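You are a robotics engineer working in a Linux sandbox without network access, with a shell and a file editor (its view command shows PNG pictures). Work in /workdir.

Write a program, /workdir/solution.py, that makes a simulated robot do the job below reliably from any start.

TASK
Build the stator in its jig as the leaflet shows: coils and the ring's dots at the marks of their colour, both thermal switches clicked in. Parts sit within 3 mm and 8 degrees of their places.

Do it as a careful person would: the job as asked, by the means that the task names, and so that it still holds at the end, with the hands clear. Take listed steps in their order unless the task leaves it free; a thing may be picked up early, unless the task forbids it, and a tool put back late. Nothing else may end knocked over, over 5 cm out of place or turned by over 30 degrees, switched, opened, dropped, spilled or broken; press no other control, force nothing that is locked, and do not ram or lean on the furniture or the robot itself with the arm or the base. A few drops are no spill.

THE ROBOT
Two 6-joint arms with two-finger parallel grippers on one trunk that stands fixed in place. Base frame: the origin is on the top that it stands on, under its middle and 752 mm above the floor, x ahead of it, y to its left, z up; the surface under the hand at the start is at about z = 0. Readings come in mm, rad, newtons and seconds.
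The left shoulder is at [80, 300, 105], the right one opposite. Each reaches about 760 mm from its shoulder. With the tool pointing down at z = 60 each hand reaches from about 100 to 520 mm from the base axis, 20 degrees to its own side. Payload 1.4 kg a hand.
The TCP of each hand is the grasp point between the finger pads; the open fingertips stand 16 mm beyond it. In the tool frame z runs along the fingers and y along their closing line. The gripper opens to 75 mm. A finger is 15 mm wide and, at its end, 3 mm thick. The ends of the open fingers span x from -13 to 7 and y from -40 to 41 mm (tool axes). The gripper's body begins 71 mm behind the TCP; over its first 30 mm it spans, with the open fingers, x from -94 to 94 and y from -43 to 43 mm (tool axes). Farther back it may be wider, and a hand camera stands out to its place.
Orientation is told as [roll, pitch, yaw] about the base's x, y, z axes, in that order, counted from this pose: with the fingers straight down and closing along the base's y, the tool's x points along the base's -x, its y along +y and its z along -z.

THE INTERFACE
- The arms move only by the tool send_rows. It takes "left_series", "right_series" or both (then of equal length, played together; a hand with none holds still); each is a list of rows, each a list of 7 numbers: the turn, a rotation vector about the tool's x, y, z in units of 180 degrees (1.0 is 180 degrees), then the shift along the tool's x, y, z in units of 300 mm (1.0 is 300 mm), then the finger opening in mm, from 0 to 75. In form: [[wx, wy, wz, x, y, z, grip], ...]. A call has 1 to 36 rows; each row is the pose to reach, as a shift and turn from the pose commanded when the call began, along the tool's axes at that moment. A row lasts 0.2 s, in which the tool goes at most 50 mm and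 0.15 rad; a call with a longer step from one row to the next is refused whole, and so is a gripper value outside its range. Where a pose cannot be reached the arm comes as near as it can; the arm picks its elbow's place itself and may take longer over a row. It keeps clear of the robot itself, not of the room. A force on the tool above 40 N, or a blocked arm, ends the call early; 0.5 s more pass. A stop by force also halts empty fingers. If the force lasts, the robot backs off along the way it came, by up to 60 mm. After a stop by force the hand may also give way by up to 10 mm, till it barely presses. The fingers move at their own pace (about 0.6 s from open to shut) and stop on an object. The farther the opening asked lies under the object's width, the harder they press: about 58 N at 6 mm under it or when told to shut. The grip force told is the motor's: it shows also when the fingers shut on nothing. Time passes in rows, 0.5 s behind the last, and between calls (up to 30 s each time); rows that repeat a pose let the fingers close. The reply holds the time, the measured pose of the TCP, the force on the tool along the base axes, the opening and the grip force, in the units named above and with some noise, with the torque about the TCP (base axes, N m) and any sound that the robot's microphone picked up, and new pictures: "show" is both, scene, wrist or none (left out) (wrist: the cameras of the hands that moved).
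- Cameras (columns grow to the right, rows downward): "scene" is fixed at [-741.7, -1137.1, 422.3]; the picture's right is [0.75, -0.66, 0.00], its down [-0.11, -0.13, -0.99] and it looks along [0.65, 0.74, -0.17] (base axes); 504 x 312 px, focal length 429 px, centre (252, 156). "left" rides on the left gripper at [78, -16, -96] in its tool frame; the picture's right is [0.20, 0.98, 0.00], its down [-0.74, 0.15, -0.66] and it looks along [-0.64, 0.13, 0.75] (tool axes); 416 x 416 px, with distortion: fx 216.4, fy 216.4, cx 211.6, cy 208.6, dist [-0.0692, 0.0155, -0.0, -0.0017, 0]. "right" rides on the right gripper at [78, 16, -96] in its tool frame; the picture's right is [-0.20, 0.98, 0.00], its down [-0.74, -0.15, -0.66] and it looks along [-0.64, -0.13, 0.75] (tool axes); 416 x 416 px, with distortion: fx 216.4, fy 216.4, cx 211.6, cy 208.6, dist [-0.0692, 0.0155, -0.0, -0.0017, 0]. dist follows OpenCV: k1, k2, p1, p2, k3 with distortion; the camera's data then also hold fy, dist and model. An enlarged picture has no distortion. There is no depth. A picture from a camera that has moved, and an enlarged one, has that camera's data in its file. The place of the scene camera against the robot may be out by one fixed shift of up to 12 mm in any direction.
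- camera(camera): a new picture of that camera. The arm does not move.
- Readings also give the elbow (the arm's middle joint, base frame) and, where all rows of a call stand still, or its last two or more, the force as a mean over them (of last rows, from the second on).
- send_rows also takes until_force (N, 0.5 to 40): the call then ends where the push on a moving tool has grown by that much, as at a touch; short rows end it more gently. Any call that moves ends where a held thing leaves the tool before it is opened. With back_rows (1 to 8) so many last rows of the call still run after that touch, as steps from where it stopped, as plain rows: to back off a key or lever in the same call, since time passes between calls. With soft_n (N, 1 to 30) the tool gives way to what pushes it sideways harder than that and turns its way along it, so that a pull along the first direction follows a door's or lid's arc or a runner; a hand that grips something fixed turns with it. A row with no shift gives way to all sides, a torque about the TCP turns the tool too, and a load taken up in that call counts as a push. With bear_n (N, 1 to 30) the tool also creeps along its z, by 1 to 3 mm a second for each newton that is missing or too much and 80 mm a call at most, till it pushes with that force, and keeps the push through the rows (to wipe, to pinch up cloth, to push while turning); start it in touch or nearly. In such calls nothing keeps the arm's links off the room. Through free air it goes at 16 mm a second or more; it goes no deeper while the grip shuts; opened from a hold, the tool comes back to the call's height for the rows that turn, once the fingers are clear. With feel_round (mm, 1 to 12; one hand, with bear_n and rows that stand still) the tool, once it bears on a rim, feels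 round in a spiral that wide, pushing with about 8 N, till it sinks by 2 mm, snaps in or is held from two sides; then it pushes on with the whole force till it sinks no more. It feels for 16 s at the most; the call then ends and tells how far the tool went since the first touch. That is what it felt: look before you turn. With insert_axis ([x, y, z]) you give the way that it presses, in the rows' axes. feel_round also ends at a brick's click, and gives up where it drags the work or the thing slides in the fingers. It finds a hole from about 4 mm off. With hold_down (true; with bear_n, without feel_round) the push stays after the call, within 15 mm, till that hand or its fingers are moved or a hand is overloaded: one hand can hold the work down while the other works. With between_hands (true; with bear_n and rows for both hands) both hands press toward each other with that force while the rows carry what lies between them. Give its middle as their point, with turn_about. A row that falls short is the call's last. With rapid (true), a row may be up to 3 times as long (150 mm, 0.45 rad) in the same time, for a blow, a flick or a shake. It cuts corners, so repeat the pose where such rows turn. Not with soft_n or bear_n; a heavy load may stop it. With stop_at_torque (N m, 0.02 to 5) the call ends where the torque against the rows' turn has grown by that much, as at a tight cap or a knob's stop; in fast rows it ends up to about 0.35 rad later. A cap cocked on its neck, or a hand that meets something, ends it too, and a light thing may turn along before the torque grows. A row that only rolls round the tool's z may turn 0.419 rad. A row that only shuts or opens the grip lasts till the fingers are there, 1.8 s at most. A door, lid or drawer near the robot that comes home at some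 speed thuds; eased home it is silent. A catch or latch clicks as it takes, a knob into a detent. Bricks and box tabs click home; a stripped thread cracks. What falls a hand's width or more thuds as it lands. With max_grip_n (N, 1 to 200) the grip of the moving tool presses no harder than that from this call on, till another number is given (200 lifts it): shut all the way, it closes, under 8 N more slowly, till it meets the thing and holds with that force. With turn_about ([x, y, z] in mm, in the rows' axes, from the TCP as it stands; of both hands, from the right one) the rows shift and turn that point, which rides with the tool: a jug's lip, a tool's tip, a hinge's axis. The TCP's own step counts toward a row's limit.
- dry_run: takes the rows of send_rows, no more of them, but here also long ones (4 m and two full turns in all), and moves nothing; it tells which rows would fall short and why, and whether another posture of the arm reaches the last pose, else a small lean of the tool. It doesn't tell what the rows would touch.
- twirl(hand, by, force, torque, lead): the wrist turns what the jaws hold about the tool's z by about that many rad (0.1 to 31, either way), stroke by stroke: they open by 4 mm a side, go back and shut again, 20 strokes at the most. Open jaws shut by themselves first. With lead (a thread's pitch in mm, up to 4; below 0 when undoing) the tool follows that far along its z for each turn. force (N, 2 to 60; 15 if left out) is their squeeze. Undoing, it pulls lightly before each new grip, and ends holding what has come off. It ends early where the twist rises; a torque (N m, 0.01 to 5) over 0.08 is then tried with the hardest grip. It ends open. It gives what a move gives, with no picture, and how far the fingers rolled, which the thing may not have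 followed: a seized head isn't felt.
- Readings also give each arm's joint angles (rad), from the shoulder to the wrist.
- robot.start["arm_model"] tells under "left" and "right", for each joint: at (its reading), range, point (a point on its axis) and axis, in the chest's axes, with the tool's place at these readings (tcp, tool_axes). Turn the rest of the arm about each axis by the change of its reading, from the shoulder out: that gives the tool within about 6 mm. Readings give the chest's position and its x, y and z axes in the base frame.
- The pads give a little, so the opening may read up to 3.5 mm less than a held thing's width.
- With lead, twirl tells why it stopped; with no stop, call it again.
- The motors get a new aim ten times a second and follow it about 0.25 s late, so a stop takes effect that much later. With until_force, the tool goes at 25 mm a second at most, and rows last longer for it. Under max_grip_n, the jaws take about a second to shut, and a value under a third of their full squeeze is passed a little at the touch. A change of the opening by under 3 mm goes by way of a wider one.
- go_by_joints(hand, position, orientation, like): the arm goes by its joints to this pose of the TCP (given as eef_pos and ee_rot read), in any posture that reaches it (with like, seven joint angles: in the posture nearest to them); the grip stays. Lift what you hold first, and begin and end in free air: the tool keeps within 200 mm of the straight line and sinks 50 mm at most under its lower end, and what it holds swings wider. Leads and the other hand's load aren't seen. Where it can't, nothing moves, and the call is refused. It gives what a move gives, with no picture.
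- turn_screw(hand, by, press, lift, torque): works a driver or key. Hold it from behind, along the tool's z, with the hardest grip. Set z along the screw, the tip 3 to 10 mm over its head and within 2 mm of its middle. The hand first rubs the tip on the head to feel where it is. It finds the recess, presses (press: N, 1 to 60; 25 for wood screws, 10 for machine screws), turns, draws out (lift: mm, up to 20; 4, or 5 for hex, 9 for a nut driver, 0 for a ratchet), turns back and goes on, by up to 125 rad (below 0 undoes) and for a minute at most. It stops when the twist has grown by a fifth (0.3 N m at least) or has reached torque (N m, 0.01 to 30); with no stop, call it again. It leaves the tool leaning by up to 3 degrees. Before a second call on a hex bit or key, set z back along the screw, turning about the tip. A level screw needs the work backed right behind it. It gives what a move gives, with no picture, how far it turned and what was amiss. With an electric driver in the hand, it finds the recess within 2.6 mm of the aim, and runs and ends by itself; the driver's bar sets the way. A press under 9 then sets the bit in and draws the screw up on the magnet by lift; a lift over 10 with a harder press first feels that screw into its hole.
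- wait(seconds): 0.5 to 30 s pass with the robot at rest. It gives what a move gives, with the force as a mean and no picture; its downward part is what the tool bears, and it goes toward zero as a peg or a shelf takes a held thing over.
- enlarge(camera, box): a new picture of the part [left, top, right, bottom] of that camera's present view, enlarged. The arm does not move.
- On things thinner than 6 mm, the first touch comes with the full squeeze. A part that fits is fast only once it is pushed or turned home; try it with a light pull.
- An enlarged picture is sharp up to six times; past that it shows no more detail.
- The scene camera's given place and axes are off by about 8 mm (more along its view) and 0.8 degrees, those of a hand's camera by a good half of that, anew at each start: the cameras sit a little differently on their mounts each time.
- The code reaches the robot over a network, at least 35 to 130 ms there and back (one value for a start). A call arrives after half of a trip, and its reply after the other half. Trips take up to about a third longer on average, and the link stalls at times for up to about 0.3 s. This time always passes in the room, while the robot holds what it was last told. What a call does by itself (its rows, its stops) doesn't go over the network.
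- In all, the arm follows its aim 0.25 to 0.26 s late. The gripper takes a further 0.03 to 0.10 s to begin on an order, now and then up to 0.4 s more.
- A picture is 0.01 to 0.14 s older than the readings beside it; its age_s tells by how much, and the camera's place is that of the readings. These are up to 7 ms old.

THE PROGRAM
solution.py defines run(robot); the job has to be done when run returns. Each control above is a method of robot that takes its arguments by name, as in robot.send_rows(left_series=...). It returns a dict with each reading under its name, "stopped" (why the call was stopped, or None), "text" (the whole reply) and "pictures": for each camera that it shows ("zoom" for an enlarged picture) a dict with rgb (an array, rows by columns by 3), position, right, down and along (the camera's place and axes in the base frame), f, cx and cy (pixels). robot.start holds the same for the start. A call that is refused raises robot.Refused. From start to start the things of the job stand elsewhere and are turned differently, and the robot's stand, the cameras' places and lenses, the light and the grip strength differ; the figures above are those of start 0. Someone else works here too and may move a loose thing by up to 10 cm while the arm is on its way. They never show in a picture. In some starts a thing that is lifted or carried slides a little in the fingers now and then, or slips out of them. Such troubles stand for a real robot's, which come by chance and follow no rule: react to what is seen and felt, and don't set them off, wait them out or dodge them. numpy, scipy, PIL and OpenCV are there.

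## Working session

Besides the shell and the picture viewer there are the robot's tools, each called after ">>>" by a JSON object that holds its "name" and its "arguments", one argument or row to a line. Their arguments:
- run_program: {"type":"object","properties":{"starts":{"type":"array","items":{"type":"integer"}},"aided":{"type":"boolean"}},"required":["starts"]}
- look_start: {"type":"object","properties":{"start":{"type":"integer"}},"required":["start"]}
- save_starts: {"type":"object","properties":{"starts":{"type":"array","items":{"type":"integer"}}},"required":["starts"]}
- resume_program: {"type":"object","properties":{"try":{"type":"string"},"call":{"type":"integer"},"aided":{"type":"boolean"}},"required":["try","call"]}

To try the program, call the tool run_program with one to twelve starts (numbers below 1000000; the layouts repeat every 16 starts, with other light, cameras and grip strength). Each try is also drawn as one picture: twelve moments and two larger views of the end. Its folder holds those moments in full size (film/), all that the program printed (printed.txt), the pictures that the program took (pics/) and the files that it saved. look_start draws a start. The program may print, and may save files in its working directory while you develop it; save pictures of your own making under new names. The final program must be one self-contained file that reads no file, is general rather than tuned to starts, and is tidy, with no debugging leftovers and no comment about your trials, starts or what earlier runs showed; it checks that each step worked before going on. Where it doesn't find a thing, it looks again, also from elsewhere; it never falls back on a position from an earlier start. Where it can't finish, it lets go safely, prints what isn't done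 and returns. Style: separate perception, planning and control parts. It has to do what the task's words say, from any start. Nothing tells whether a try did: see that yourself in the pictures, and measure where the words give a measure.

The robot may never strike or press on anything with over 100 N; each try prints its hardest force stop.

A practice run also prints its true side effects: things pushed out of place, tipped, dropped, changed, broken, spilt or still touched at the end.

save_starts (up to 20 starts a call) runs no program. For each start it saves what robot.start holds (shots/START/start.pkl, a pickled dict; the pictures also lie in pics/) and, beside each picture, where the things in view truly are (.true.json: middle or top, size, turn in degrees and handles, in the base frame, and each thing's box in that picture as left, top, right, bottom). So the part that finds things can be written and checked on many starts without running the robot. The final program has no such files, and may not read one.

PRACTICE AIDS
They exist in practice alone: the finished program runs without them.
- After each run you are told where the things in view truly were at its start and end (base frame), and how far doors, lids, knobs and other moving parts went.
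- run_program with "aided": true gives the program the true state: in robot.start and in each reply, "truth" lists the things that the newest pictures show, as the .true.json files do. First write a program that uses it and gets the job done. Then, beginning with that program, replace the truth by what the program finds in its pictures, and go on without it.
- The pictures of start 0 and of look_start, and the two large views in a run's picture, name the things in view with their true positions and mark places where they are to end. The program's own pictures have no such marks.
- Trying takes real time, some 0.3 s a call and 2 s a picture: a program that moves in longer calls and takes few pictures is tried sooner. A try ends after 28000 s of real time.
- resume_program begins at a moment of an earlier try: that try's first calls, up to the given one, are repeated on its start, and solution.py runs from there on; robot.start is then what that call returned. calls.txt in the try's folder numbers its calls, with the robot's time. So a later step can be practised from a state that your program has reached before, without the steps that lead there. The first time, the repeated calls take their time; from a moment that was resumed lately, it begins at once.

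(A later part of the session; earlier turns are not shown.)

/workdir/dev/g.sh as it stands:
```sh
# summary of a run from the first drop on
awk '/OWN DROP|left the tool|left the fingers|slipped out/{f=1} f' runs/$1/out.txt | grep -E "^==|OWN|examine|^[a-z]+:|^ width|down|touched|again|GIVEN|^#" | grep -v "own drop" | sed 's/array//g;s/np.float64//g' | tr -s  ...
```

>>> {"name": "run_program", "arguments": {
  "starts": [212,213,214,215,216,217,218,219,220,221,222,223]
}}

```text
start 212: the program ran to its end; ended at 1531 s after 666 calls; force stops 0; side effects: none; picture: runs/050_start212/film.png
truly, at the start (base frame, mm): stator yoke middle [173.0, 117.0, 14.0], turned -125.0 degrees; red coil middle [102.0, -30.0, 32.0], turned 123.0 degrees; slot wedge middle [445.0, -92.0, 33.0], turned 45.0 degrees; yellow coil middle [162.0, 386.0, 32.0], turned 71.0 degrees; slot wedge middle [471.0, -117.0, 33.0], turned 45.0 degrees; slot wedge middle [496.0, -143.0, 33.0], turned 45.0 degrees; red coil middle [22.0, 114.0, 32.0], turned -44.0 degrees; slot wedge middle [522.0, -168.0, 33.0], turned 45.0 degrees; yellow coil middle [67.0, -99.0, 32.0], turned -92.0 degrees; slot wedge middle [547.0, -194.0, 33.0], turned 45.0 degrees; blue coil middle [-25.0, 269.0, 32.0], turned 154.0 degrees; slot wedge middle [573.0, -219.0, 33.0], turned 45.0 degrees; link ring middle [353.0, -207.0, 12.0], turned -8.0 degrees; thermal switch middle [462.0, -214.0, 12.0], turned -7.0 degrees; thermal switch middle [413.0, -294.0, 12.0], turned -149.0 degrees; wire spool middle [283.0, 523.0, 50.0], turned -80.0 degrees
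truly, at the end (base frame, mm): stator yoke middle [276.0, -21.0, 31.0], turned 75.0 degrees; slot wedge middle [297.0, 1.0, 37.0], turned 45.0 degrees; slot wedge middle [253.0, -44.0, 37.0], turned 46.0 degrees; blue coil middle [268.0, -52.0, 40.0], turned -104.0 degrees; red coil middle [299.0, -44.0, 40.0], turned -44.0 degrees; slot wedge middle [284.0, -52.0, 37.0], turned 104.0 degrees; yellow coil middle [307.0, -13.0, 40.0], turned 15.0 degrees; blue coil middle [285.0, 10.0, 40.0], turned 75.0 degrees; slot wedge middle [307.0, -30.0, 37.0], turned -14.0 degrees; link ring middle [276.0, -22.0, 72.0], turned -44.0 degrees; thermal switch middle [295.0, -1.0, 88.0], turned -43.0 degrees; thermal switch middle [257.0, -42.0, 88.0], turned 136.0 degrees; wire spool middle [283.0, 523.0, 50.0], turned -80.0 degrees; leaflet middle [516.0, 123.0, 133.0], turned -59.0 degrees
313 blue stopped in row 20 (left hand): the held thing left the tool; the commanded pose is now the [('l', array([ 27., 121., 153.]))]
431 wedge something is in the way of the fingers [('r', array([ 474., -110.,  104.]))]
the stator is built

start 213: the program ran to its end; ended at 1547 s after 661 calls; force stops 0; side effects: none; picture: runs/050_start213/film.png
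truly, at the start (base frame, mm): stator yoke middle [390.0, 284.0, 14.0], turned -16.0 degrees; red coil middle [107.0, 111.0, 32.0], turned 17.0 degrees; slot wedge middle [400.0, -80.0, 33.0], turned 0.0 degrees; yellow coil middle [498.0, 439.0, 32.0], turned -176.0 degrees; slot wedge middle [400.0, -116.0, 33.0], turned 0.0 degrees; blue coil middle [226.0, 406.0, 32.0], turned -142.0 degrees; slot wedge middle [400.0, -152.0, 33.0], turned 0.0 degrees; red coil middle [393.0, 439.0, 32.0], turned -107.0 degrees; slot wedge middle [400.0, -188.0, 33.0], turned 0.0 degrees; yellow coil middle [239.0, 301.0, 32.0], turned -15.0 degrees; slot wedge middle [400.0, -224.0, 33.0], turned 0.0 degrees; blue coil middle [233.0, 536.0, 32.0], turned 28.0 degrees; slot wedge middle [400.0, -260.0, 33.0], turned 0.0 degrees; link ring middle [208.0, -23.0, 12.0], turned -56.0 degrees; thermal switch middle [220.0, -115.0, 12.0], turned 137.0 degrees; thermal switch middle [334.0, -197.0, 12.0], turned 63.0 degrees
truly, at the end (base frame, mm): stator yoke middle [330.0, 90.0, 31.0], turned -91.0 degrees; red coil middle [329.0, 58.0, 40.0], turned -91.0 degrees; slot wedge middle [314.0, 117.0, 37.0], turned 118.0 degrees; yellow coil middle [302.0, 107.0, 40.0], turned 149.0 degrees; slot wedge middle [362.0, 89.0, 37.0], turned -1.0 degrees; blue coil middle [302.0, 75.0, 40.0], turned -151.0 degrees; slot wedge middle [346.0, 117.0, 37.0], turned 58.0 degrees; red coil middle [331.0, 123.0, 40.0], turned 89.0 degrees; slot wedge middle [314.0, 63.0, 37.0], turned 59.0 degrees; yellow coil middle [357.0, 73.0, 40.0], turned -31.0 degrees; link ring middle [329.0, 90.0, 72.0], turned 89.0 degrees; thermal switch middle [357.0, 90.0, 88.0], turned 87.0 degrees
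279 blue stopped in row 8 (left hand): the held thing left the tool; the commanded pose is now the  [('l', array([279., 346., 157.]))]
320 blue stopped in row 10 (right hand): the held thing left the tool; the commanded pose is now th [('r', array([427.,  19., 136.]))]
343 blue stopped in row 10 (right hand): the held thing left the tool; the commanded pose is now th [('r', array([351., -11., 138.]))]
the stator is built

start 214: the program ran to its end; ended at 1274 s after 569 calls; force stops 0; side effects: none; picture: runs/050_start214/film.png
truly, at the start (base frame, mm): stator yoke middle [397.0, 98.0, 14.0], turned 77.0 degrees; red coil middle [171.0, -34.0, 32.0], turned -41.0 degrees; slot wedge middle [400.0, -230.0, 33.0], turned 0.0 degrees; yellow coil middle [300.0, 385.0, 32.0], turned 108.0 degrees; slot wedge middle [400.0, -266.0, 33.0], turned 0.0 degrees; blue coil middle [228.0, 248.0, 32.0], turned 2.0 degrees; slot wedge middle [400.0, -302.0, 33.0], turned 0.0 degrees; red coil middle [230.0, 98.0, 32.0], turned -60.0 degrees; slot wedge middle [400.0, -338.0, 33.0], turned 0.0 degrees; yellow coil middle [293.0, 189.0, 32.0], turned 20.0 degrees; slot wedge middle [400.0, -374.0, 33.0], turned 0.0 degrees; blue coil middle [293.0, 315.0, 32.0], turned 157.0 degrees; slot wedge middle [400.0, -410.0, 33.0], turned 0.0 degrees; link ring middle [291.0, -186.0, 12.0], turned -136.0 degrees; thermal switch middle [349.0, -400.0, 12.0], turned -164.0 degrees; leaflet middle [624.0, -126.0, 133.0], turned -98.0 degrees
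truly, at the end (base frame, mm): stator yoke middle [330.0, -60.0, 31.0], turned 30.0 degrees; red coil middle [330.0, -27.0, 40.0], turned 90.0 degrees; yellow coil middle [302.0, -44.0, 40.0], turned 151.0 degrees; slot wedge middle [314.0, -33.0, 37.0], turned 120.0 degrees; yellow coil middle [358.0, -76.0, 40.0], turned -30.0 degrees; slot wedge middle [299.0, -60.0, 37.0], turned -1.0 degrees; blue coil middle [358.0, -44.0, 40.0], turned 30.0 degrees; link ring middle [331.0, -60.0, 72.0], turned -89.0 degrees; thermal switch middle [303.0, -61.0, 88.0], turned -91.0 degrees
the stator is built

start 215: the program ran to its end; ended at 1481 s after 629 calls; force stops 0; side effects: none; picture: runs/050_start215/film.png
truly, at the start (base frame, mm): stator yoke middle [304.0, 209.0, 14.0], turned 6.0 degrees; red coil middle [187.0, 79.0, 32.0], turned -44.0 degrees; slot wedge middle [400.0, -130.0, 33.0], turned 0.0 degrees; yellow coil middle [415.0, 297.0, 32.0], turned 92.0 degrees; slot wedge middle [400.0, -166.0, 33.0], turned 0.0 degrees; slot wedge middle [400.0, -202.0, 33.0], turned 0.0 degrees; red coil middle [407.0, 402.0, 32.0], turned -24.0 degrees; slot wedge middle [400.0, -238.0, 33.0], turned 0.0 degrees; yellow coil middle [296.0, 343.0, 32.0], turned 137.0 degrees; slot wedge middle [400.0, -274.0, 33.0], turned 0.0 degrees; slot wedge middle [400.0, -310.0, 33.0], turned 0.0 degrees; link ring middle [272.0, -113.0, 12.0], turned 83.0 degrees; wire spool middle [700.0, -420.0, 50.0], turned -82.0 degrees; wire spool middle [720.0, 420.0, 50.0], turned -125.0 degrees; leaflet middle [633.0, 29.0, 133.0], turned -74.0 degrees; wire spool middle [690.0, 560.0, 50.0], turned -70.0 degrees
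truly, at the end (base frame, mm): stator yoke middle [330.0, 40.0, 31.0], turned -31.0 degrees; red coil middle [330.0, 73.0, 40.0], turned 89.0 degrees; yellow coil middle [358.0, 23.0, 40.0], turned -31.0 degrees; slot wedge middle [345.0, 68.0, 37.0], turned 59.0 degrees; slot wedge middle [361.0, 39.0, 37.0], turned 0.0 degrees; red coil middle [330.0, 7.0, 40.0], turned -91.0 degrees; slot wedge middle [314.0, 68.0, 37.0], turned 119.0 degrees; yellow coil middle [301.0, 56.0, 40.0], turned 149.0 degrees; link ring middle [329.0, 40.0, 72.0], turned 88.0 degrees; thermal switch middle [357.0, 39.0, 88.0], turned 89.0 degrees
109 yoke stopped in row 10 (left hand): the held thing left the tool; the commanded pose is now the [('l', array([320.,  69., 126.]))]
154 red stopped in row 8 (left hand): the held thing left the tool; the commanded pose is now the  [('l', array([404., 401.,  95.]))]
397 wedge it does not sit right [('r', array([283.,  41.,  98.]))]
the stator is built

start 216: the program ran to its end; ended at 1184 s after 534 calls; force stops 0; side effects: none; picture: runs/050_start216/film.png
truly, at the start (base frame, mm): stator yoke middle [410.0, 110.0, 14.0], turned 170.0 degrees; red coil middle [206.0, 61.0, 32.0], turned 36.0 degrees; slot wedge middle [400.0, -230.0, 33.0], turned 0.0 degrees; yellow coil middle [357.0, 308.0, 32.0], turned 134.0 degrees; slot wedge middle [400.0, -266.0, 33.0], turned 0.0 degrees; blue coil middle [280.0, 258.0, 32.0], turned 103.0 degrees; slot wedge middle [400.0, -302.0, 33.0], turned 0.0 degrees; red coil middle [457.0, 259.0, 32.0], turned -47.0 degrees; slot wedge middle [400.0, -338.0, 33.0], turned 0.0 degrees; yellow coil middle [196.0, 122.0, 32.0], turned 130.0 degrees; slot wedge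 middle [400.0, -374.0, 33.0], turned 0.0 degrees; blue coil middle [378.0, 409.0, 32.0], turned 164.0 degrees; slot wedge middle [400.0, -410.0, 33.0], turned 0.0 degrees; link ring middle [219.0, -222.0, 12.0], turned 159.0 degrees; thermal switch middle [315.0, -253.0, 12.0], turned -142.0 degrees; thermal switch middle [211.0, -316.0, 12.0], turned -41.0 degrees
truly, at the end (base frame, mm): stator yoke middle [330.0, -60.0, 31.0], turned 151.0 degrees; red coil middle [330.0, -27.0, 40.0], turned 91.0 degrees; yellow coil middle [302.0, -43.0, 40.0], turned 151.0 degrees; slot wedge middle [314.0, -32.0, 37.0], turned 120.0 degrees; red coil middle [331.0, -92.0, 40.0], turned -90.0 degrees; blue coil middle [358.0, -43.0, 40.0], turned 31.0 degrees; link ring middle [329.0, -59.0, 72.0], turned -90.0 degrees; thermal switch middle [301.0, -60.0, 88.0], turned -90.0 degrees
the stator is built

start 217: the program ran to its end; ended at 1223 s after 544 calls; force stops 0; side effects: none; picture: runs/050_start217/film.png
truly, at the start (base frame, mm): stator yoke middle [388.0, 147.0, 14.0], turned 74.0 degrees; red coil middle [187.0, -7.0, 32.0], turned 101.0 degrees; slot wedge middle [400.0, -230.0, 33.0], turned 0.0 degrees; yellow coil middle [470.0, 337.0, 32.0], turned 160.0 degrees; slot wedge middle [400.0, -266.0, 33.0], turned 0.0 degrees; blue coil middle [267.0, 129.0, 32.0], turned -10.0 degrees; slot wedge middle [400.0, -302.0, 33.0], turned 0.0 degrees; red coil middle [301.0, 266.0, 32.0], turned 99.0 degrees; slot wedge middle [400.0, -338.0, 33.0], turned 0.0 degrees; yellow coil middle [188.0, 174.0, 32.0], turned 172.0 degrees; slot wedge middle [400.0, -374.0, 33.0], turned 0.0 degrees; blue coil middle [304.0, 326.0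, 32.0], turned 118.0 degrees; slot wedge middle [400.0, -410.0, 33.0], turned 0.0 degrees; link ring middle [179.0, -270.0, 12.0], turned 17.0 degrees; thermal switch middle [292.0, -428.0, 12.0], turned 34.0 degrees; thermal switch middle [257.0, -486.0, 12.0], turned 142.0 degrees
truly, at the end (base frame, mm): stator yoke middle [330.0, -60.0, 31.0], turned 30.0 degrees; yellow coil middle [302.0, -43.0, 40.0], turned 150.0 degrees; slot wedge middle [314.0, -32.0, 37.0], turned 120.0 degrees; blue coil middle [302.0, -75.0, 40.0], turned -150.0 degrees; red coil middle [329.0, -27.0, 40.0], turned 90.0 degrees; blue coil middle [358.0, -43.0, 40.0], turned 30.0 degrees; slot wedge middle [298.0, -59.0, 37.0], turned 0.0 degrees; link ring middle [330.0, -60.0, 72.0], turned -92.0 degrees; thermal switch middle [302.0, -59.0, 88.0], turned 91.0 degrees
the stator is built

start 218: the program ran to its end; ended at 1376 s after 608 calls; force stops 0; side effects: none; picture: runs/050_start218/film.png
truly, at the start (base frame, mm): stator yoke middle [501.0, 339.0, 14.0], turned 88.0 degrees; red coil middle [282.0, 189.0, 32.0], turned -13.0 degrees; slot wedge middle [400.0, -130.0, 33.0], turned 0.0 degrees; yellow coil middle [504.0, 443.0, 32.0], turned -62.0 degrees; slot wedge middle [400.0, -166.0, 33.0], turned 0.0 degrees; blue coil middle [220.0, 411.0, 32.0], turned 115.0 degrees; slot wedge middle [400.0, -202.0, 33.0], turned 0.0 degrees; red coil middle [374.0, 340.0, 32.0], turned 16.0 degrees; slot wedge middle [400.0, -238.0, 33.0], turned 0.0 degrees; yellow coil middle [299.0, 266.0, 32.0], turned -123.0 degrees; slot wedge middle [400.0, -274.0, 33.0], turned 0.0 degrees; blue coil middle [140.0, 362.0, 32.0], turned -62.0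 degrees; slot wedge middle [400.0, -310.0, 33.0], turned 0.0 degrees; link ring middle [165.0, -123.0, 12.0], turned 131.0 degrees; thermal switch middle [307.0, -240.0, 12.0], turned -33.0 degrees; thermal switch middle [268.0, -316.0, 12.0], turned -130.0 degrees
truly, at the end (base frame, mm): stator yoke middle [330.0, 40.0, 31.0], turned 30.0 degrees; red coil middle [330.0, 73.0, 40.0], turned 90.0 degrees; yellow coil middle [358.0, 23.0, 40.0], turned -30.0 degrees; slot wedge middle [314.0, 68.0, 37.0], turned 120.0 degrees; blue coil middle [302.0, 24.0, 40.0], turned -150.0 degrees; slot wedge middle [345.0, 68.0, 37.0], turned 61.0 degrees; red coil middle [330.0, 8.0, 40.0], turned -89.0 degrees; yellow coil middle [302.0, 57.0, 40.0], turned 150.0 degrees; blue coil middle [359.0, 56.0, 40.0], turned 30.0 degrees; link ring middle [329.0, 40.0, 72.0], turned -89.0 degrees; thermal switch middle [301.0, 40.0, 88.0], turned 90.0 degrees; thermal switch middle [357.0, 41.0, 88.0], turned -89.0 degrees
253 blue stopped in row 17 (left hand): the held thing left the tool; the commanded pose is now the [('l', array([274., 331., 165.]))]
the stator is built

start 219: the program ran to its end; ended at 1211 s after 551 calls; force stops 0; side effects: none; picture: runs/050_start219/film.png
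truly, at the start (base frame, mm): stator yoke middle [376.0, 212.0, 14.0], turned -83.0 degrees; red coil middle [189.0, 121.0, 32.0], turned 141.0 degrees; slot wedge middle [400.0, -130.0, 33.0], turned 0.0 degrees; yellow coil middle [320.0, 500.0, 32.0], turned -64.0 degrees; slot wedge middle [400.0, -166.0, 33.0], turned 0.0 degrees; blue coil middle [307.0, 349.0, 32.0], turned -109.0 degrees; slot wedge middle [400.0, -202.0, 33.0], turned 0.0 degrees; red coil middle [523.0, 320.0, 32.0], turned 153.0 degrees; slot wedge middle [400.0, -238.0, 33.0], turned 0.0 degrees; yellow coil middle [212.0, 190.0, 32.0], turned -101.0 degrees; slot wedge middle [400.0, -274.0, 33.0], turned 0.0 degrees; blue coil middle [176.0, 468.0, 32.0], turned 28.0 degrees; slot wedge middle [400.0, -310.0, 33.0], turned 0.0 degrees; thermal switch middle [463.0, -275.0, 12.0], turned -3.0 degrees; thermal switch middle [240.0, -367.0, 12.0], turned -138.0 degrees; wire spool middle [700.0, -420.0, 50.0], turned -82.0 degrees
truly, at the end (base frame, mm): stator yoke middle [330.0, 41.0, 31.0], turned -150.0 degrees; red coil middle [330.0, 73.0, 40.0], turned 89.0 degrees; slot wedge middle [314.0, 68.0, 37.0], turned 120.0 degrees; yellow coil middle [358.0, 24.0, 40.0], turned -30.0 degrees; blue coil middle [302.0, 25.0, 40.0], turned -150.0 degrees; red coil middle [330.0, 8.0, 40.0], turned -90.0 degrees; yellow coil middle [302.0, 57.0, 40.0], turned 150.0 degrees; blue coil middle [358.0, 57.0, 40.0], turned 30.0 degrees; link ring middle [330.0, 40.0, 72.0], turned 89.0 degrees; thermal switch middle [302.0, 40.0, 88.0], turned 90.0 degrees; thermal switch middle [358.0, 39.0, 88.0], turned -90.0 degrees
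the stator is built

start 220: the program ran to its end; ended at 1284 s after 579 calls; force stops 0; side effects: none; picture: runs/050_start220/film.png
truly, at the start (base frame, mm): stator yoke middle [503.0, 281.0, 14.0], turned 167.0 degrees; red coil middle [277.0, 164.0, 32.0], turned 117.0 degrees; slot wedge middle [400.0, -230.0, 33.0], turned 0.0 degrees; yellow coil middle [425.0, 388.0, 32.0], turned -65.0 degrees; slot wedge middle [400.0, -266.0, 33.0], turned 0.0 degrees; blue coil middle [156.0, 180.0, 32.0], turned -15.0 degrees; slot wedge middle [400.0, -302.0, 33.0], turned 0.0 degrees; red coil middle [459.0, 117.0, 32.0], turned -3.0 degrees; slot wedge middle [400.0, -338.0, 33.0], turned 0.0 degrees; yellow coil middle [341.0, 242.0, 32.0], turned 157.0 degrees; slot wedge middle [400.0, -374.0, 33.0], turned 0.0 degrees; blue coil middle [303.0, 368.0, 32.0], turned 146.0 degrees; slot wedge middle [400.0, -410.0, 33.0], turned 0.0 degrees; link ring middle [230.0, -190.0, 12.0], turned 69.0 degrees; thermal switch middle [270.0, -318.0, 12.0], turned 63.0 degrees; leaflet middle [568.0, -144.0, 133.0], turned -93.0 degrees
truly, at the end (base frame, mm): stator yoke middle [330.0, -60.0, 31.0], turned 90.0 degrees; red coil middle [330.0, -27.0, 40.0], turned 91.0 degrees; slot wedge middle [314.0, -32.0, 37.0], turned 120.0 degrees; blue coil middle [302.0, -76.0, 40.0], turned -150.0 degrees; red coil middle [331.0, -92.0, 40.0], turned -90.0 degrees; yellow coil middle [302.0, -44.0, 40.0], turned 150.0 degrees; link ring middle [331.0, -60.0, 72.0], turned 90.0 degrees; thermal switch middle [359.0, -60.0, 88.0], turned 90.0 degrees; thermal switch middle [303.0, -60.0, 88.0], turned 89.0 degrees; leaflet middle [568.0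, -144.0, 133.0], turned -93.0 degrees
the stator is built

start 221: the program ran to its end; ended at 1292 s after 581 calls; force stops 0; side effects: none; picture: runs/050_start221/film.png
truly, at the start (base frame, mm): stator yoke middle [370.0, 185.0, 14.0], turned -173.0 degrees; red coil middle [228.0, 168.0, 32.0], turned -159.0 degrees; slot wedge middle [400.0, -130.0, 33.0], turned 0.0 degrees; yellow coil middle [264.0, 388.0, 32.0], turned 107.0 degrees; slot wedge middle [400.0, -166.0, 33.0], turned 0.0 degrees; blue coil middle [302.0, 302.0, 32.0], turned -11.0 degrees; slot wedge middle [400.0, -202.0, 33.0], turned 0.0 degrees; red coil middle [368.0, 293.0, 32.0], turned 92.0 degrees; slot wedge middle [400.0, -238.0, 33.0], turned 0.0 degrees; slot wedge middle [400.0, -274.0, 33.0], turned 0.0 degrees; blue coil middle [272.0, 488.0, 32.0], turned -42.0 degrees; slot wedge middle [400.0, -310.0, 33.0], turned 0.0 degrees; link ring middle [174.0, -105.0, 12.0], turned -134.0 degrees; thermal switch middle [133.0, -252.0, 12.0], turned 5.0 degrees; thermal switch middle [485.0, -347.0, 12.0], turned -77.0 degrees; leaflet middle [612.0, 57.0, 133.0], turned -77.0 degrees
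truly, at the end (base frame, mm): stator yoke middle [330.0, 40.0, 31.0], turned 150.0 degrees; slot wedge middle [315.0, 12.0, 37.0], turned 60.0 degrees; yellow coil middle [358.0, 23.0, 40.0], turned -30.0 degrees; blue coil middle [302.0, 24.0, 40.0], turned -150.0 degrees; red coil middle [330.0, 8.0, 40.0], turned -90.0 degrees; slot wedge middle [362.0, 39.0, 37.0], turned 0.0 degrees; blue coil middle [359.0, 56.0, 40.0], turned 30.0 degrees; slot wedge middle [346.0, 13.0, 37.0], turned -60.0 degrees; link ring middle [329.0, 41.0, 72.0], turned -91.0 degrees; thermal switch middle [357.0, 41.0, 88.0], turned -89.0 degrees
the stator is built

start 222: the program ran to its end; ended at 1393 s after 617 calls; force stops 0; side effects: none; picture: runs/050_start222/film.png
truly, at the start (base frame, mm): stator yoke middle [341.0, -19.0, 14.0], turned -39.0 degrees; red coil middle [306.0, -192.0, 32.0], turned 160.0 degrees; slot wedge middle [587.0, -233.0, 33.0], turned 45.0 degrees; yellow coil middle [189.0, 120.0, 32.0], turned -3.0 degrees; slot wedge middle [612.0, -259.0, 33.0], turned 45.0 degrees; blue coil middle [148.0, -121.0, 32.0], turned -46.0 degrees; slot wedge middle [638.0, -284.0, 33.0], turned 45.0 degrees; red coil middle [313.0, 148.0, 32.0], turned 155.0 degrees; slot wedge middle [663.0, -310.0, 33.0], turned 45.0 degrees; yellow coil middle [271.0, -132.0, 32.0], turned 117.0 degrees; slot wedge middle [689.0, -335.0, 33.0], turned 45.0 degrees; blue coil middle [58.0, -137.0, 32.0], turned 22.0 degrees; slot wedge middle [714.0, -361.0, 33.0], turned 45.0 degrees; link ring middle [425.0, -351.0, 12.0], turned -83.0 degrees; thermal switch middle [475.0, -440.0, 12.0], turned -148.0 degrees; thermal switch middle [389.0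, -488.0, 12.0], turned 26.0 degrees
truly, at the end (base frame, mm): stator yoke middle [418.0, -162.0, 31.0], turned -46.0 degrees; slot wedge middle [395.0, -185.0, 37.0], turned 44.0 degrees; yellow coil middle [386.0, -171.0, 40.0], turned -166.0 degrees; slot wedge middle [386.0, -155.0, 37.0], turned -16.0 degrees; blue coil middle [408.0, -194.0, 40.0], turned -106.0 degrees; red coil middle [395.0, -140.0, 40.0], turned 132.0 degrees; slot wedge middle [440.0, -141.0, 37.0], turned 46.0 degrees; yellow coil middle [449.0, -155.0, 40.0], turned 15.0 degrees; slot wedge middle [411.0, -132.0, 37.0], turned 104.0 degrees; blue coil middle [427.0, -131.0, 40.0], turned 75.0 degrees; link ring middle [418.0, -163.0, 72.0], turned -47.0 degrees; thermal switch middle [438.0, -144.0, 88.0], turned -46.0 degrees; thermal switch middle [397.0, -183.0, 88.0], turned 134.0 degrees; wire spool middle [304.0, 460.0, 50.0], turned -25.0 degrees; wire spool middle [424.0, 382.0, 50.0], turned -80.0 degrees; leaflet middle [589.0, 81.0, 133.0], turned -46.0 degrees
the stator is built

start 223: the program ran to its end; ended at 1201 s after 550 calls; force stops 0; side effects: none; picture: runs/050_start223/film.png
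truly, at the start (base frame, mm): stator yoke middle [347.0, 201.0, 14.0], turned -81.0 degrees; red coil middle [235.0, 98.0, 32.0], turned -162.0 degrees; slot wedge middle [400.0, -130.0, 33.0], turned 0.0 degrees; yellow coil middle [293.0, 407.0, 32.0], turned 9.0 degrees; slot wedge middle [400.0, -166.0, 33.0], turned 0.0 degrees; blue coil middle [286.0, 334.0, 32.0], turned 134.0 degrees; slot wedge middle [400.0, -202.0, 33.0], turned 0.0 degrees; red coil middle [406.0, 382.0, 32.0], turned -14.0 degrees; slot wedge middle [400.0, -238.0, 33.0], turned 0.0 degrees; slot wedge middle [400.0, -274.0, 33.0], turned 0.0 degrees; blue coil middle [168.0, 373.0, 32.0], turned -163.0 degrees; slot wedge middle [400.0, -310.0, 33.0], turned 0.0 degrees; link ring middle [190.0, -75.0, 12.0], turned -9.0 degrees; thermal switch middle [298.0, -119.0, 12.0], turned -16.0 degrees; thermal switch middle [176.0, -196.0, 12.0], turned 174.0 degrees; wire spool middle [700.0, -420.0, 50.0], turned -82.0 degrees
truly, at the end (base frame, mm): stator yoke middle [331.0, 40.0, 31.0], turned -150.0 degrees; red coil middle [331.0, 72.0, 40.0], turned 90.0 degrees; slot wedge middle [314.0, 68.0, 37.0], turned 120.0 degrees; yellow coil middle [359.0, 23.0, 40.0], turned -30.0 degrees; red coil middle [331.0, 7.0, 40.0], turned -90.0 degrees; yellow coil middle [302.0, 56.0, 40.0], turned 150.0 degrees; link ring middle [331.0, 39.0, 72.0], turned 90.0 degrees; thermal switch middle [303.0, 39.0, 88.0], turned 89.0 degrees
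the stator is built
```

```bash
cd /workdir; ls runs/050_start212/film runs/050_start212/pics | head -30; f(){ sed 's/array//g;s/np.float64//g' runs/$1/out.txt | tr -s ' ' | cut -c1-140 | grep -v "world\|guide\|slips\| fit " | uniq | awk -v a=$2 -v b=$3 '/^== [a-z]/{n=$NF; f=(n>=a&&n<=b)} f'; echo; }; f 050_start212 415 440; f 050_start215 370 420
```

```text
runs/050_start212/film:
00_0s.png
01_35s.png
02_86s.png
03_131s.png
04_226s.png
05_334s.png
06_536s.png
07_760s.png
08_937s.png
09_1101s.png
10_1365s.png
11_1531s.png

runs/050_start212/pics:
000_left.json
000_left.png
000_right.json
000_right.png
000_scene.json
000_scene.png
004_left.json
004_left.png
006_left.json
006_left.png
009_left.json
009_left.png
011_left.json
011_left.png
013_left.json
== wedge right 2.51 True 0 [ 467.49 -119.21 32.78] [-0.17 0. -0.98] 4.6 419
 inspect 0.99 [ 0.45 -1.08 -0.42 -0.02 -0.01 -0.06]
 inspect 0.97 [ 0.05 0.52 -0.16 0. -0. 0.08]
 inspect 0.86 [-0.12 0.19 -0.33 0.03 0.06 0.08]
 at grip [ 1.17 -1.57 -3.09 0.21 -0.1 0.34]
 inspect 0.87 [ 0.72 -0.6 -0.1 -0. 0.04 -0.05]
 at grip [-1.97 -2.64 -1.92 0.35 -0.64 0.13]
 inspect 0.95 [ 0.19 -0.55 -0.27 -0.05 0.02 -0.07]
 at grip [ 3.84 -1.1 5.89 -0.02 0.56 0.16]
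wedge: something is in the way of the fingers
== wedge right 2.95 True 0 [ 468.79 -120.73 31.51] [-0.17 0. -0.99] 4.6 431
 inspect 0.97 [0.26 0.51 0.13 0.02 0.01 0.06]
 inspect 0.92 [-0.71 0.67 -0.36 -0.01 0.02 0.02]
 inspect 0.8 [ 0.18 -0.09 -0.21 -0.02 0.03 0.02]
 at grip [ 0.51 -0.92 -2.62 0.28 -0.24 0.19]
 inspect 0.81 [ 0.71 -0.42 0.11 -0.02 0.05 0.05]
 at grip [ 0.06 -0.97 -2.25 0.16 -0.16 0.22]
 inspect 0.81 [ 0.37 -0.53 -0.17 -0.04 0.03 -0.09]
 at grip [-1.03 -1.95 -1.04 0.31 -0.29 0.1 ]
 hold [-0.76 -0.19 -0.95 0.28 -0.27 -0.02] width 3.6
 offset True [-0.74 0.34 69.13] [-0. -0.11 -0.14] [-0.4, 0.1, -0.1]
 hold [-0.74 -0.16 -0.95 0.14 -0.27 -0.04] width 3.6
 offset True [-0.98 2.66 60.83] [ 0.14 -0.11 0.39] [0.3, -0.2, -0.1]
 offset True [-0.04 0.61 61.35] [ 0.14 -0.1 0.21] [0.0, -1.1, -0.5]
 offset False [-3.17 0.74 54.87] [0.02 0.76 0.39] [0.4, 1.0, 0.9]
 offset False [ 1.57 0.26 41.83] [ 0.46 -0.32 0.04] [0.7, -0.4, -0.4]
 offset False [ 0.08 1.22 28.71] [ 0.23 -0.13 0.14] [-0.8, -0.6, 0.2]
 offset False [ 0.2 -0.6 15.85] [0.09 0.01 0.12] [-0.4, -1.3, -0.5]
 offset False [0.8 1.36 1.36] [ 0.15 -0.11 0.21] [-1.3, -0.9, -1.3]
 offset False [-0.1 -1.21 -0.79] [-0.01 0.24 0.15] [0.7, -0.4, 3.4]
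 seated 1.0 [-0.16 0.34 -0.99 -0.08 -0.11 0.3 ] [0.79 0.68]
# 464 done wedge 112 867

== wedge right 4.69 True 0 [297.3 39.49 37.64] [ 0.18 -0.06 -0.98] 4.6 397
 inspect 0.99 [-1.92 -0.53 -0.05 -2.87 0.72 0.59]
 inspect 0.87 [ 0.97 -0.9 -0.06 -0.07 -0.1 -0.21]
 inspect 0.75 [-0.01 0.44 -0.08 -0.11 -0.05 0.18]
 at grip [ 2.8 1.92 1.33 -0.27 0.13 0.23]
 hold [ 3.31 0.01 1.46 -0.1 0.13 -0.27] width 3.4
 offset True [ 4.27 -0.26 67.91] [ 0.21 -0.32 0.14] [0.7, -0.2, 0.3]
 hold [ 3.38 0.07 1.46 0.05 0.15 -0.31] width 3.4
 offset True [ 3.65 -0.7 61.21] [ 0.14 -0.21 0.21] [-0.8, -0.7, 0.2]
 offset True [ 2.93 -0.88 60.47] [ 0.03 -0.28 0.23] [0.0, 0.6, 0.8]
 offset False [ 9.41 1.01 51.42] [ 0.75 -1.99 0.39] [0.7, -0.1, 1.2]
 offset False [ 1.35 -0.21 37.78] [0.16 0. 0.31] [-0.5, 0.9, 0.2]
 offset False [ 0.54 -0.54 25.56] [0.12 0.32 0.26] [0.2, -1.5, -0.7]
 offset False [ 0.12 -0.02 13.82] [0.11 0.33 0.12] [0.5, 0.7, -0.1]
 offset False [ 2.13 -0.17 -0.15] [ 0.2 -0.18 0.21] [1.7, 1.2, 4.8]
 seated 0.9 [ 0.32 0.03 0.86 -0.07 0.14 0.02] [0.26 0.87]
# 426 done wedge 98 816
```

View /workdir/runs/050_start215/film.png

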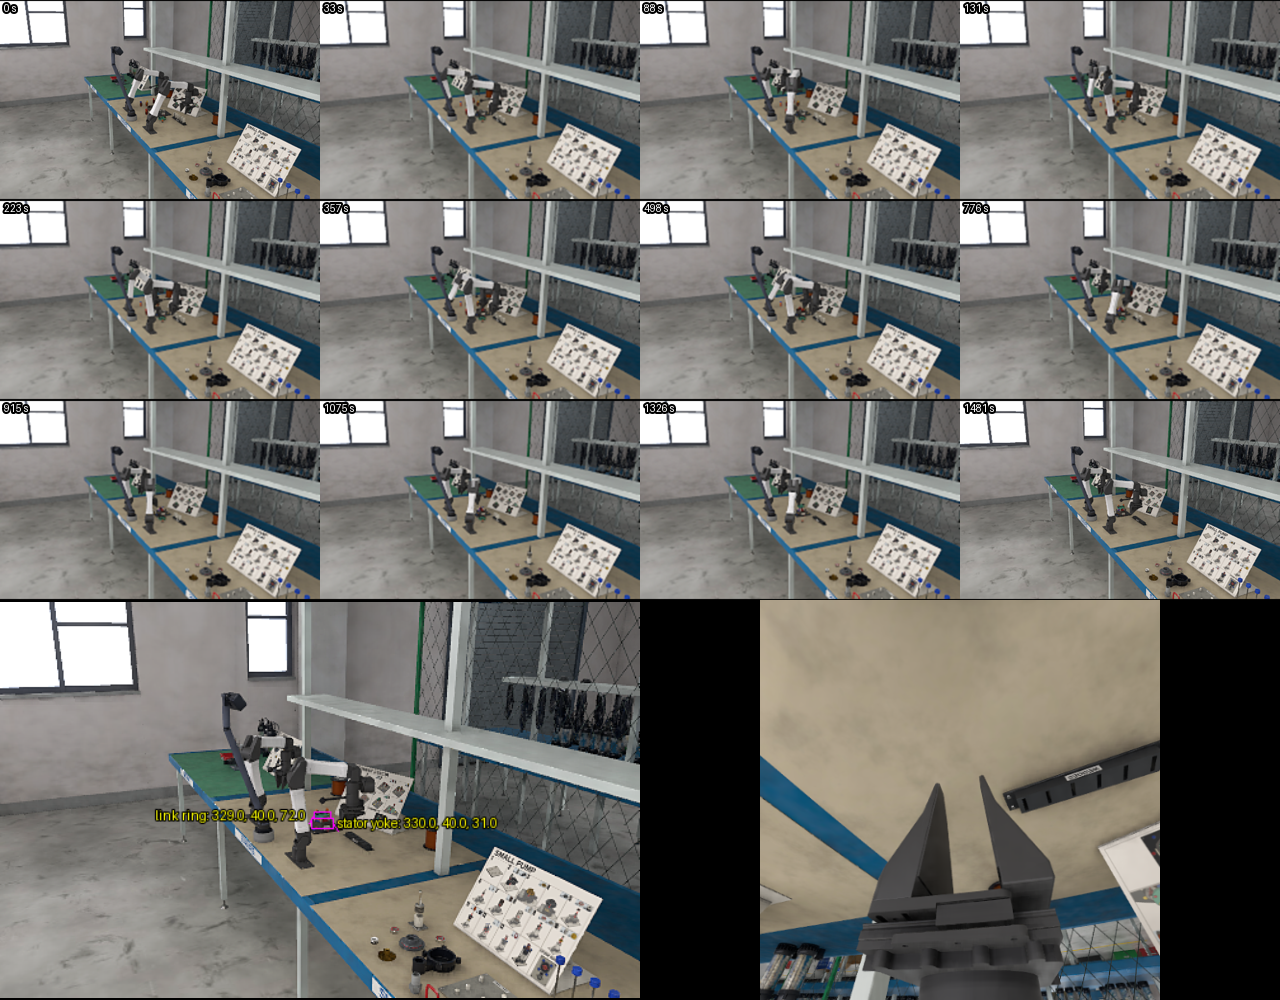

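```bash
cd /workdir && ls && cat mk.sh mkfinal.sh && wc -l src/*.py && ls runs | tail -20
```

```text
__pycache__
dev
mk.sh
mkfinal.sh
mont.py
pics
runs
shots
solution.py
src
src_030
src_031
src_041
src_043
src_047
src_050
start0
#!/bin/sh
cd /workdir; cat src/[a-h]_*.py dev/rec.py dev/tail0.py "$@" > solution.py; python3 -m py_compile solution.py
#!/bin/sh
cd /workdir; python3 - <<'PY'
import glob,re
s=''.join(open(f).read() for f in sorted(glob.glob('src/[a-h]_*.py')))
s=''.join(l for l in s.splitlines(True) if not l.rstrip().endswith('#dbg'))
s=re.sub(r'\n{4,}','\n\n\n',s).rstrip('\n')+'\n'
open('solution.py','w').write(s)
PY
python3 -m py_compile solution.py; wc solution.py
   105 src/a_geometry.py
   211 src/b_shapes.py
   159 src/c_arm.py
   571 src/d_perception.py
   562 src/e_planning.py
   176 src/f_control.py
   671 src/g_job.py
  2455 total
048_start200
048_start201
048_start206
048_start211
049_start200
049_start201
049_start206
049_start211
050_start212
050_start213
050_start214
050_start215
050_start216
050_start217
050_start218
050_start219
050_start220
050_start221
050_start222
050_start223
```

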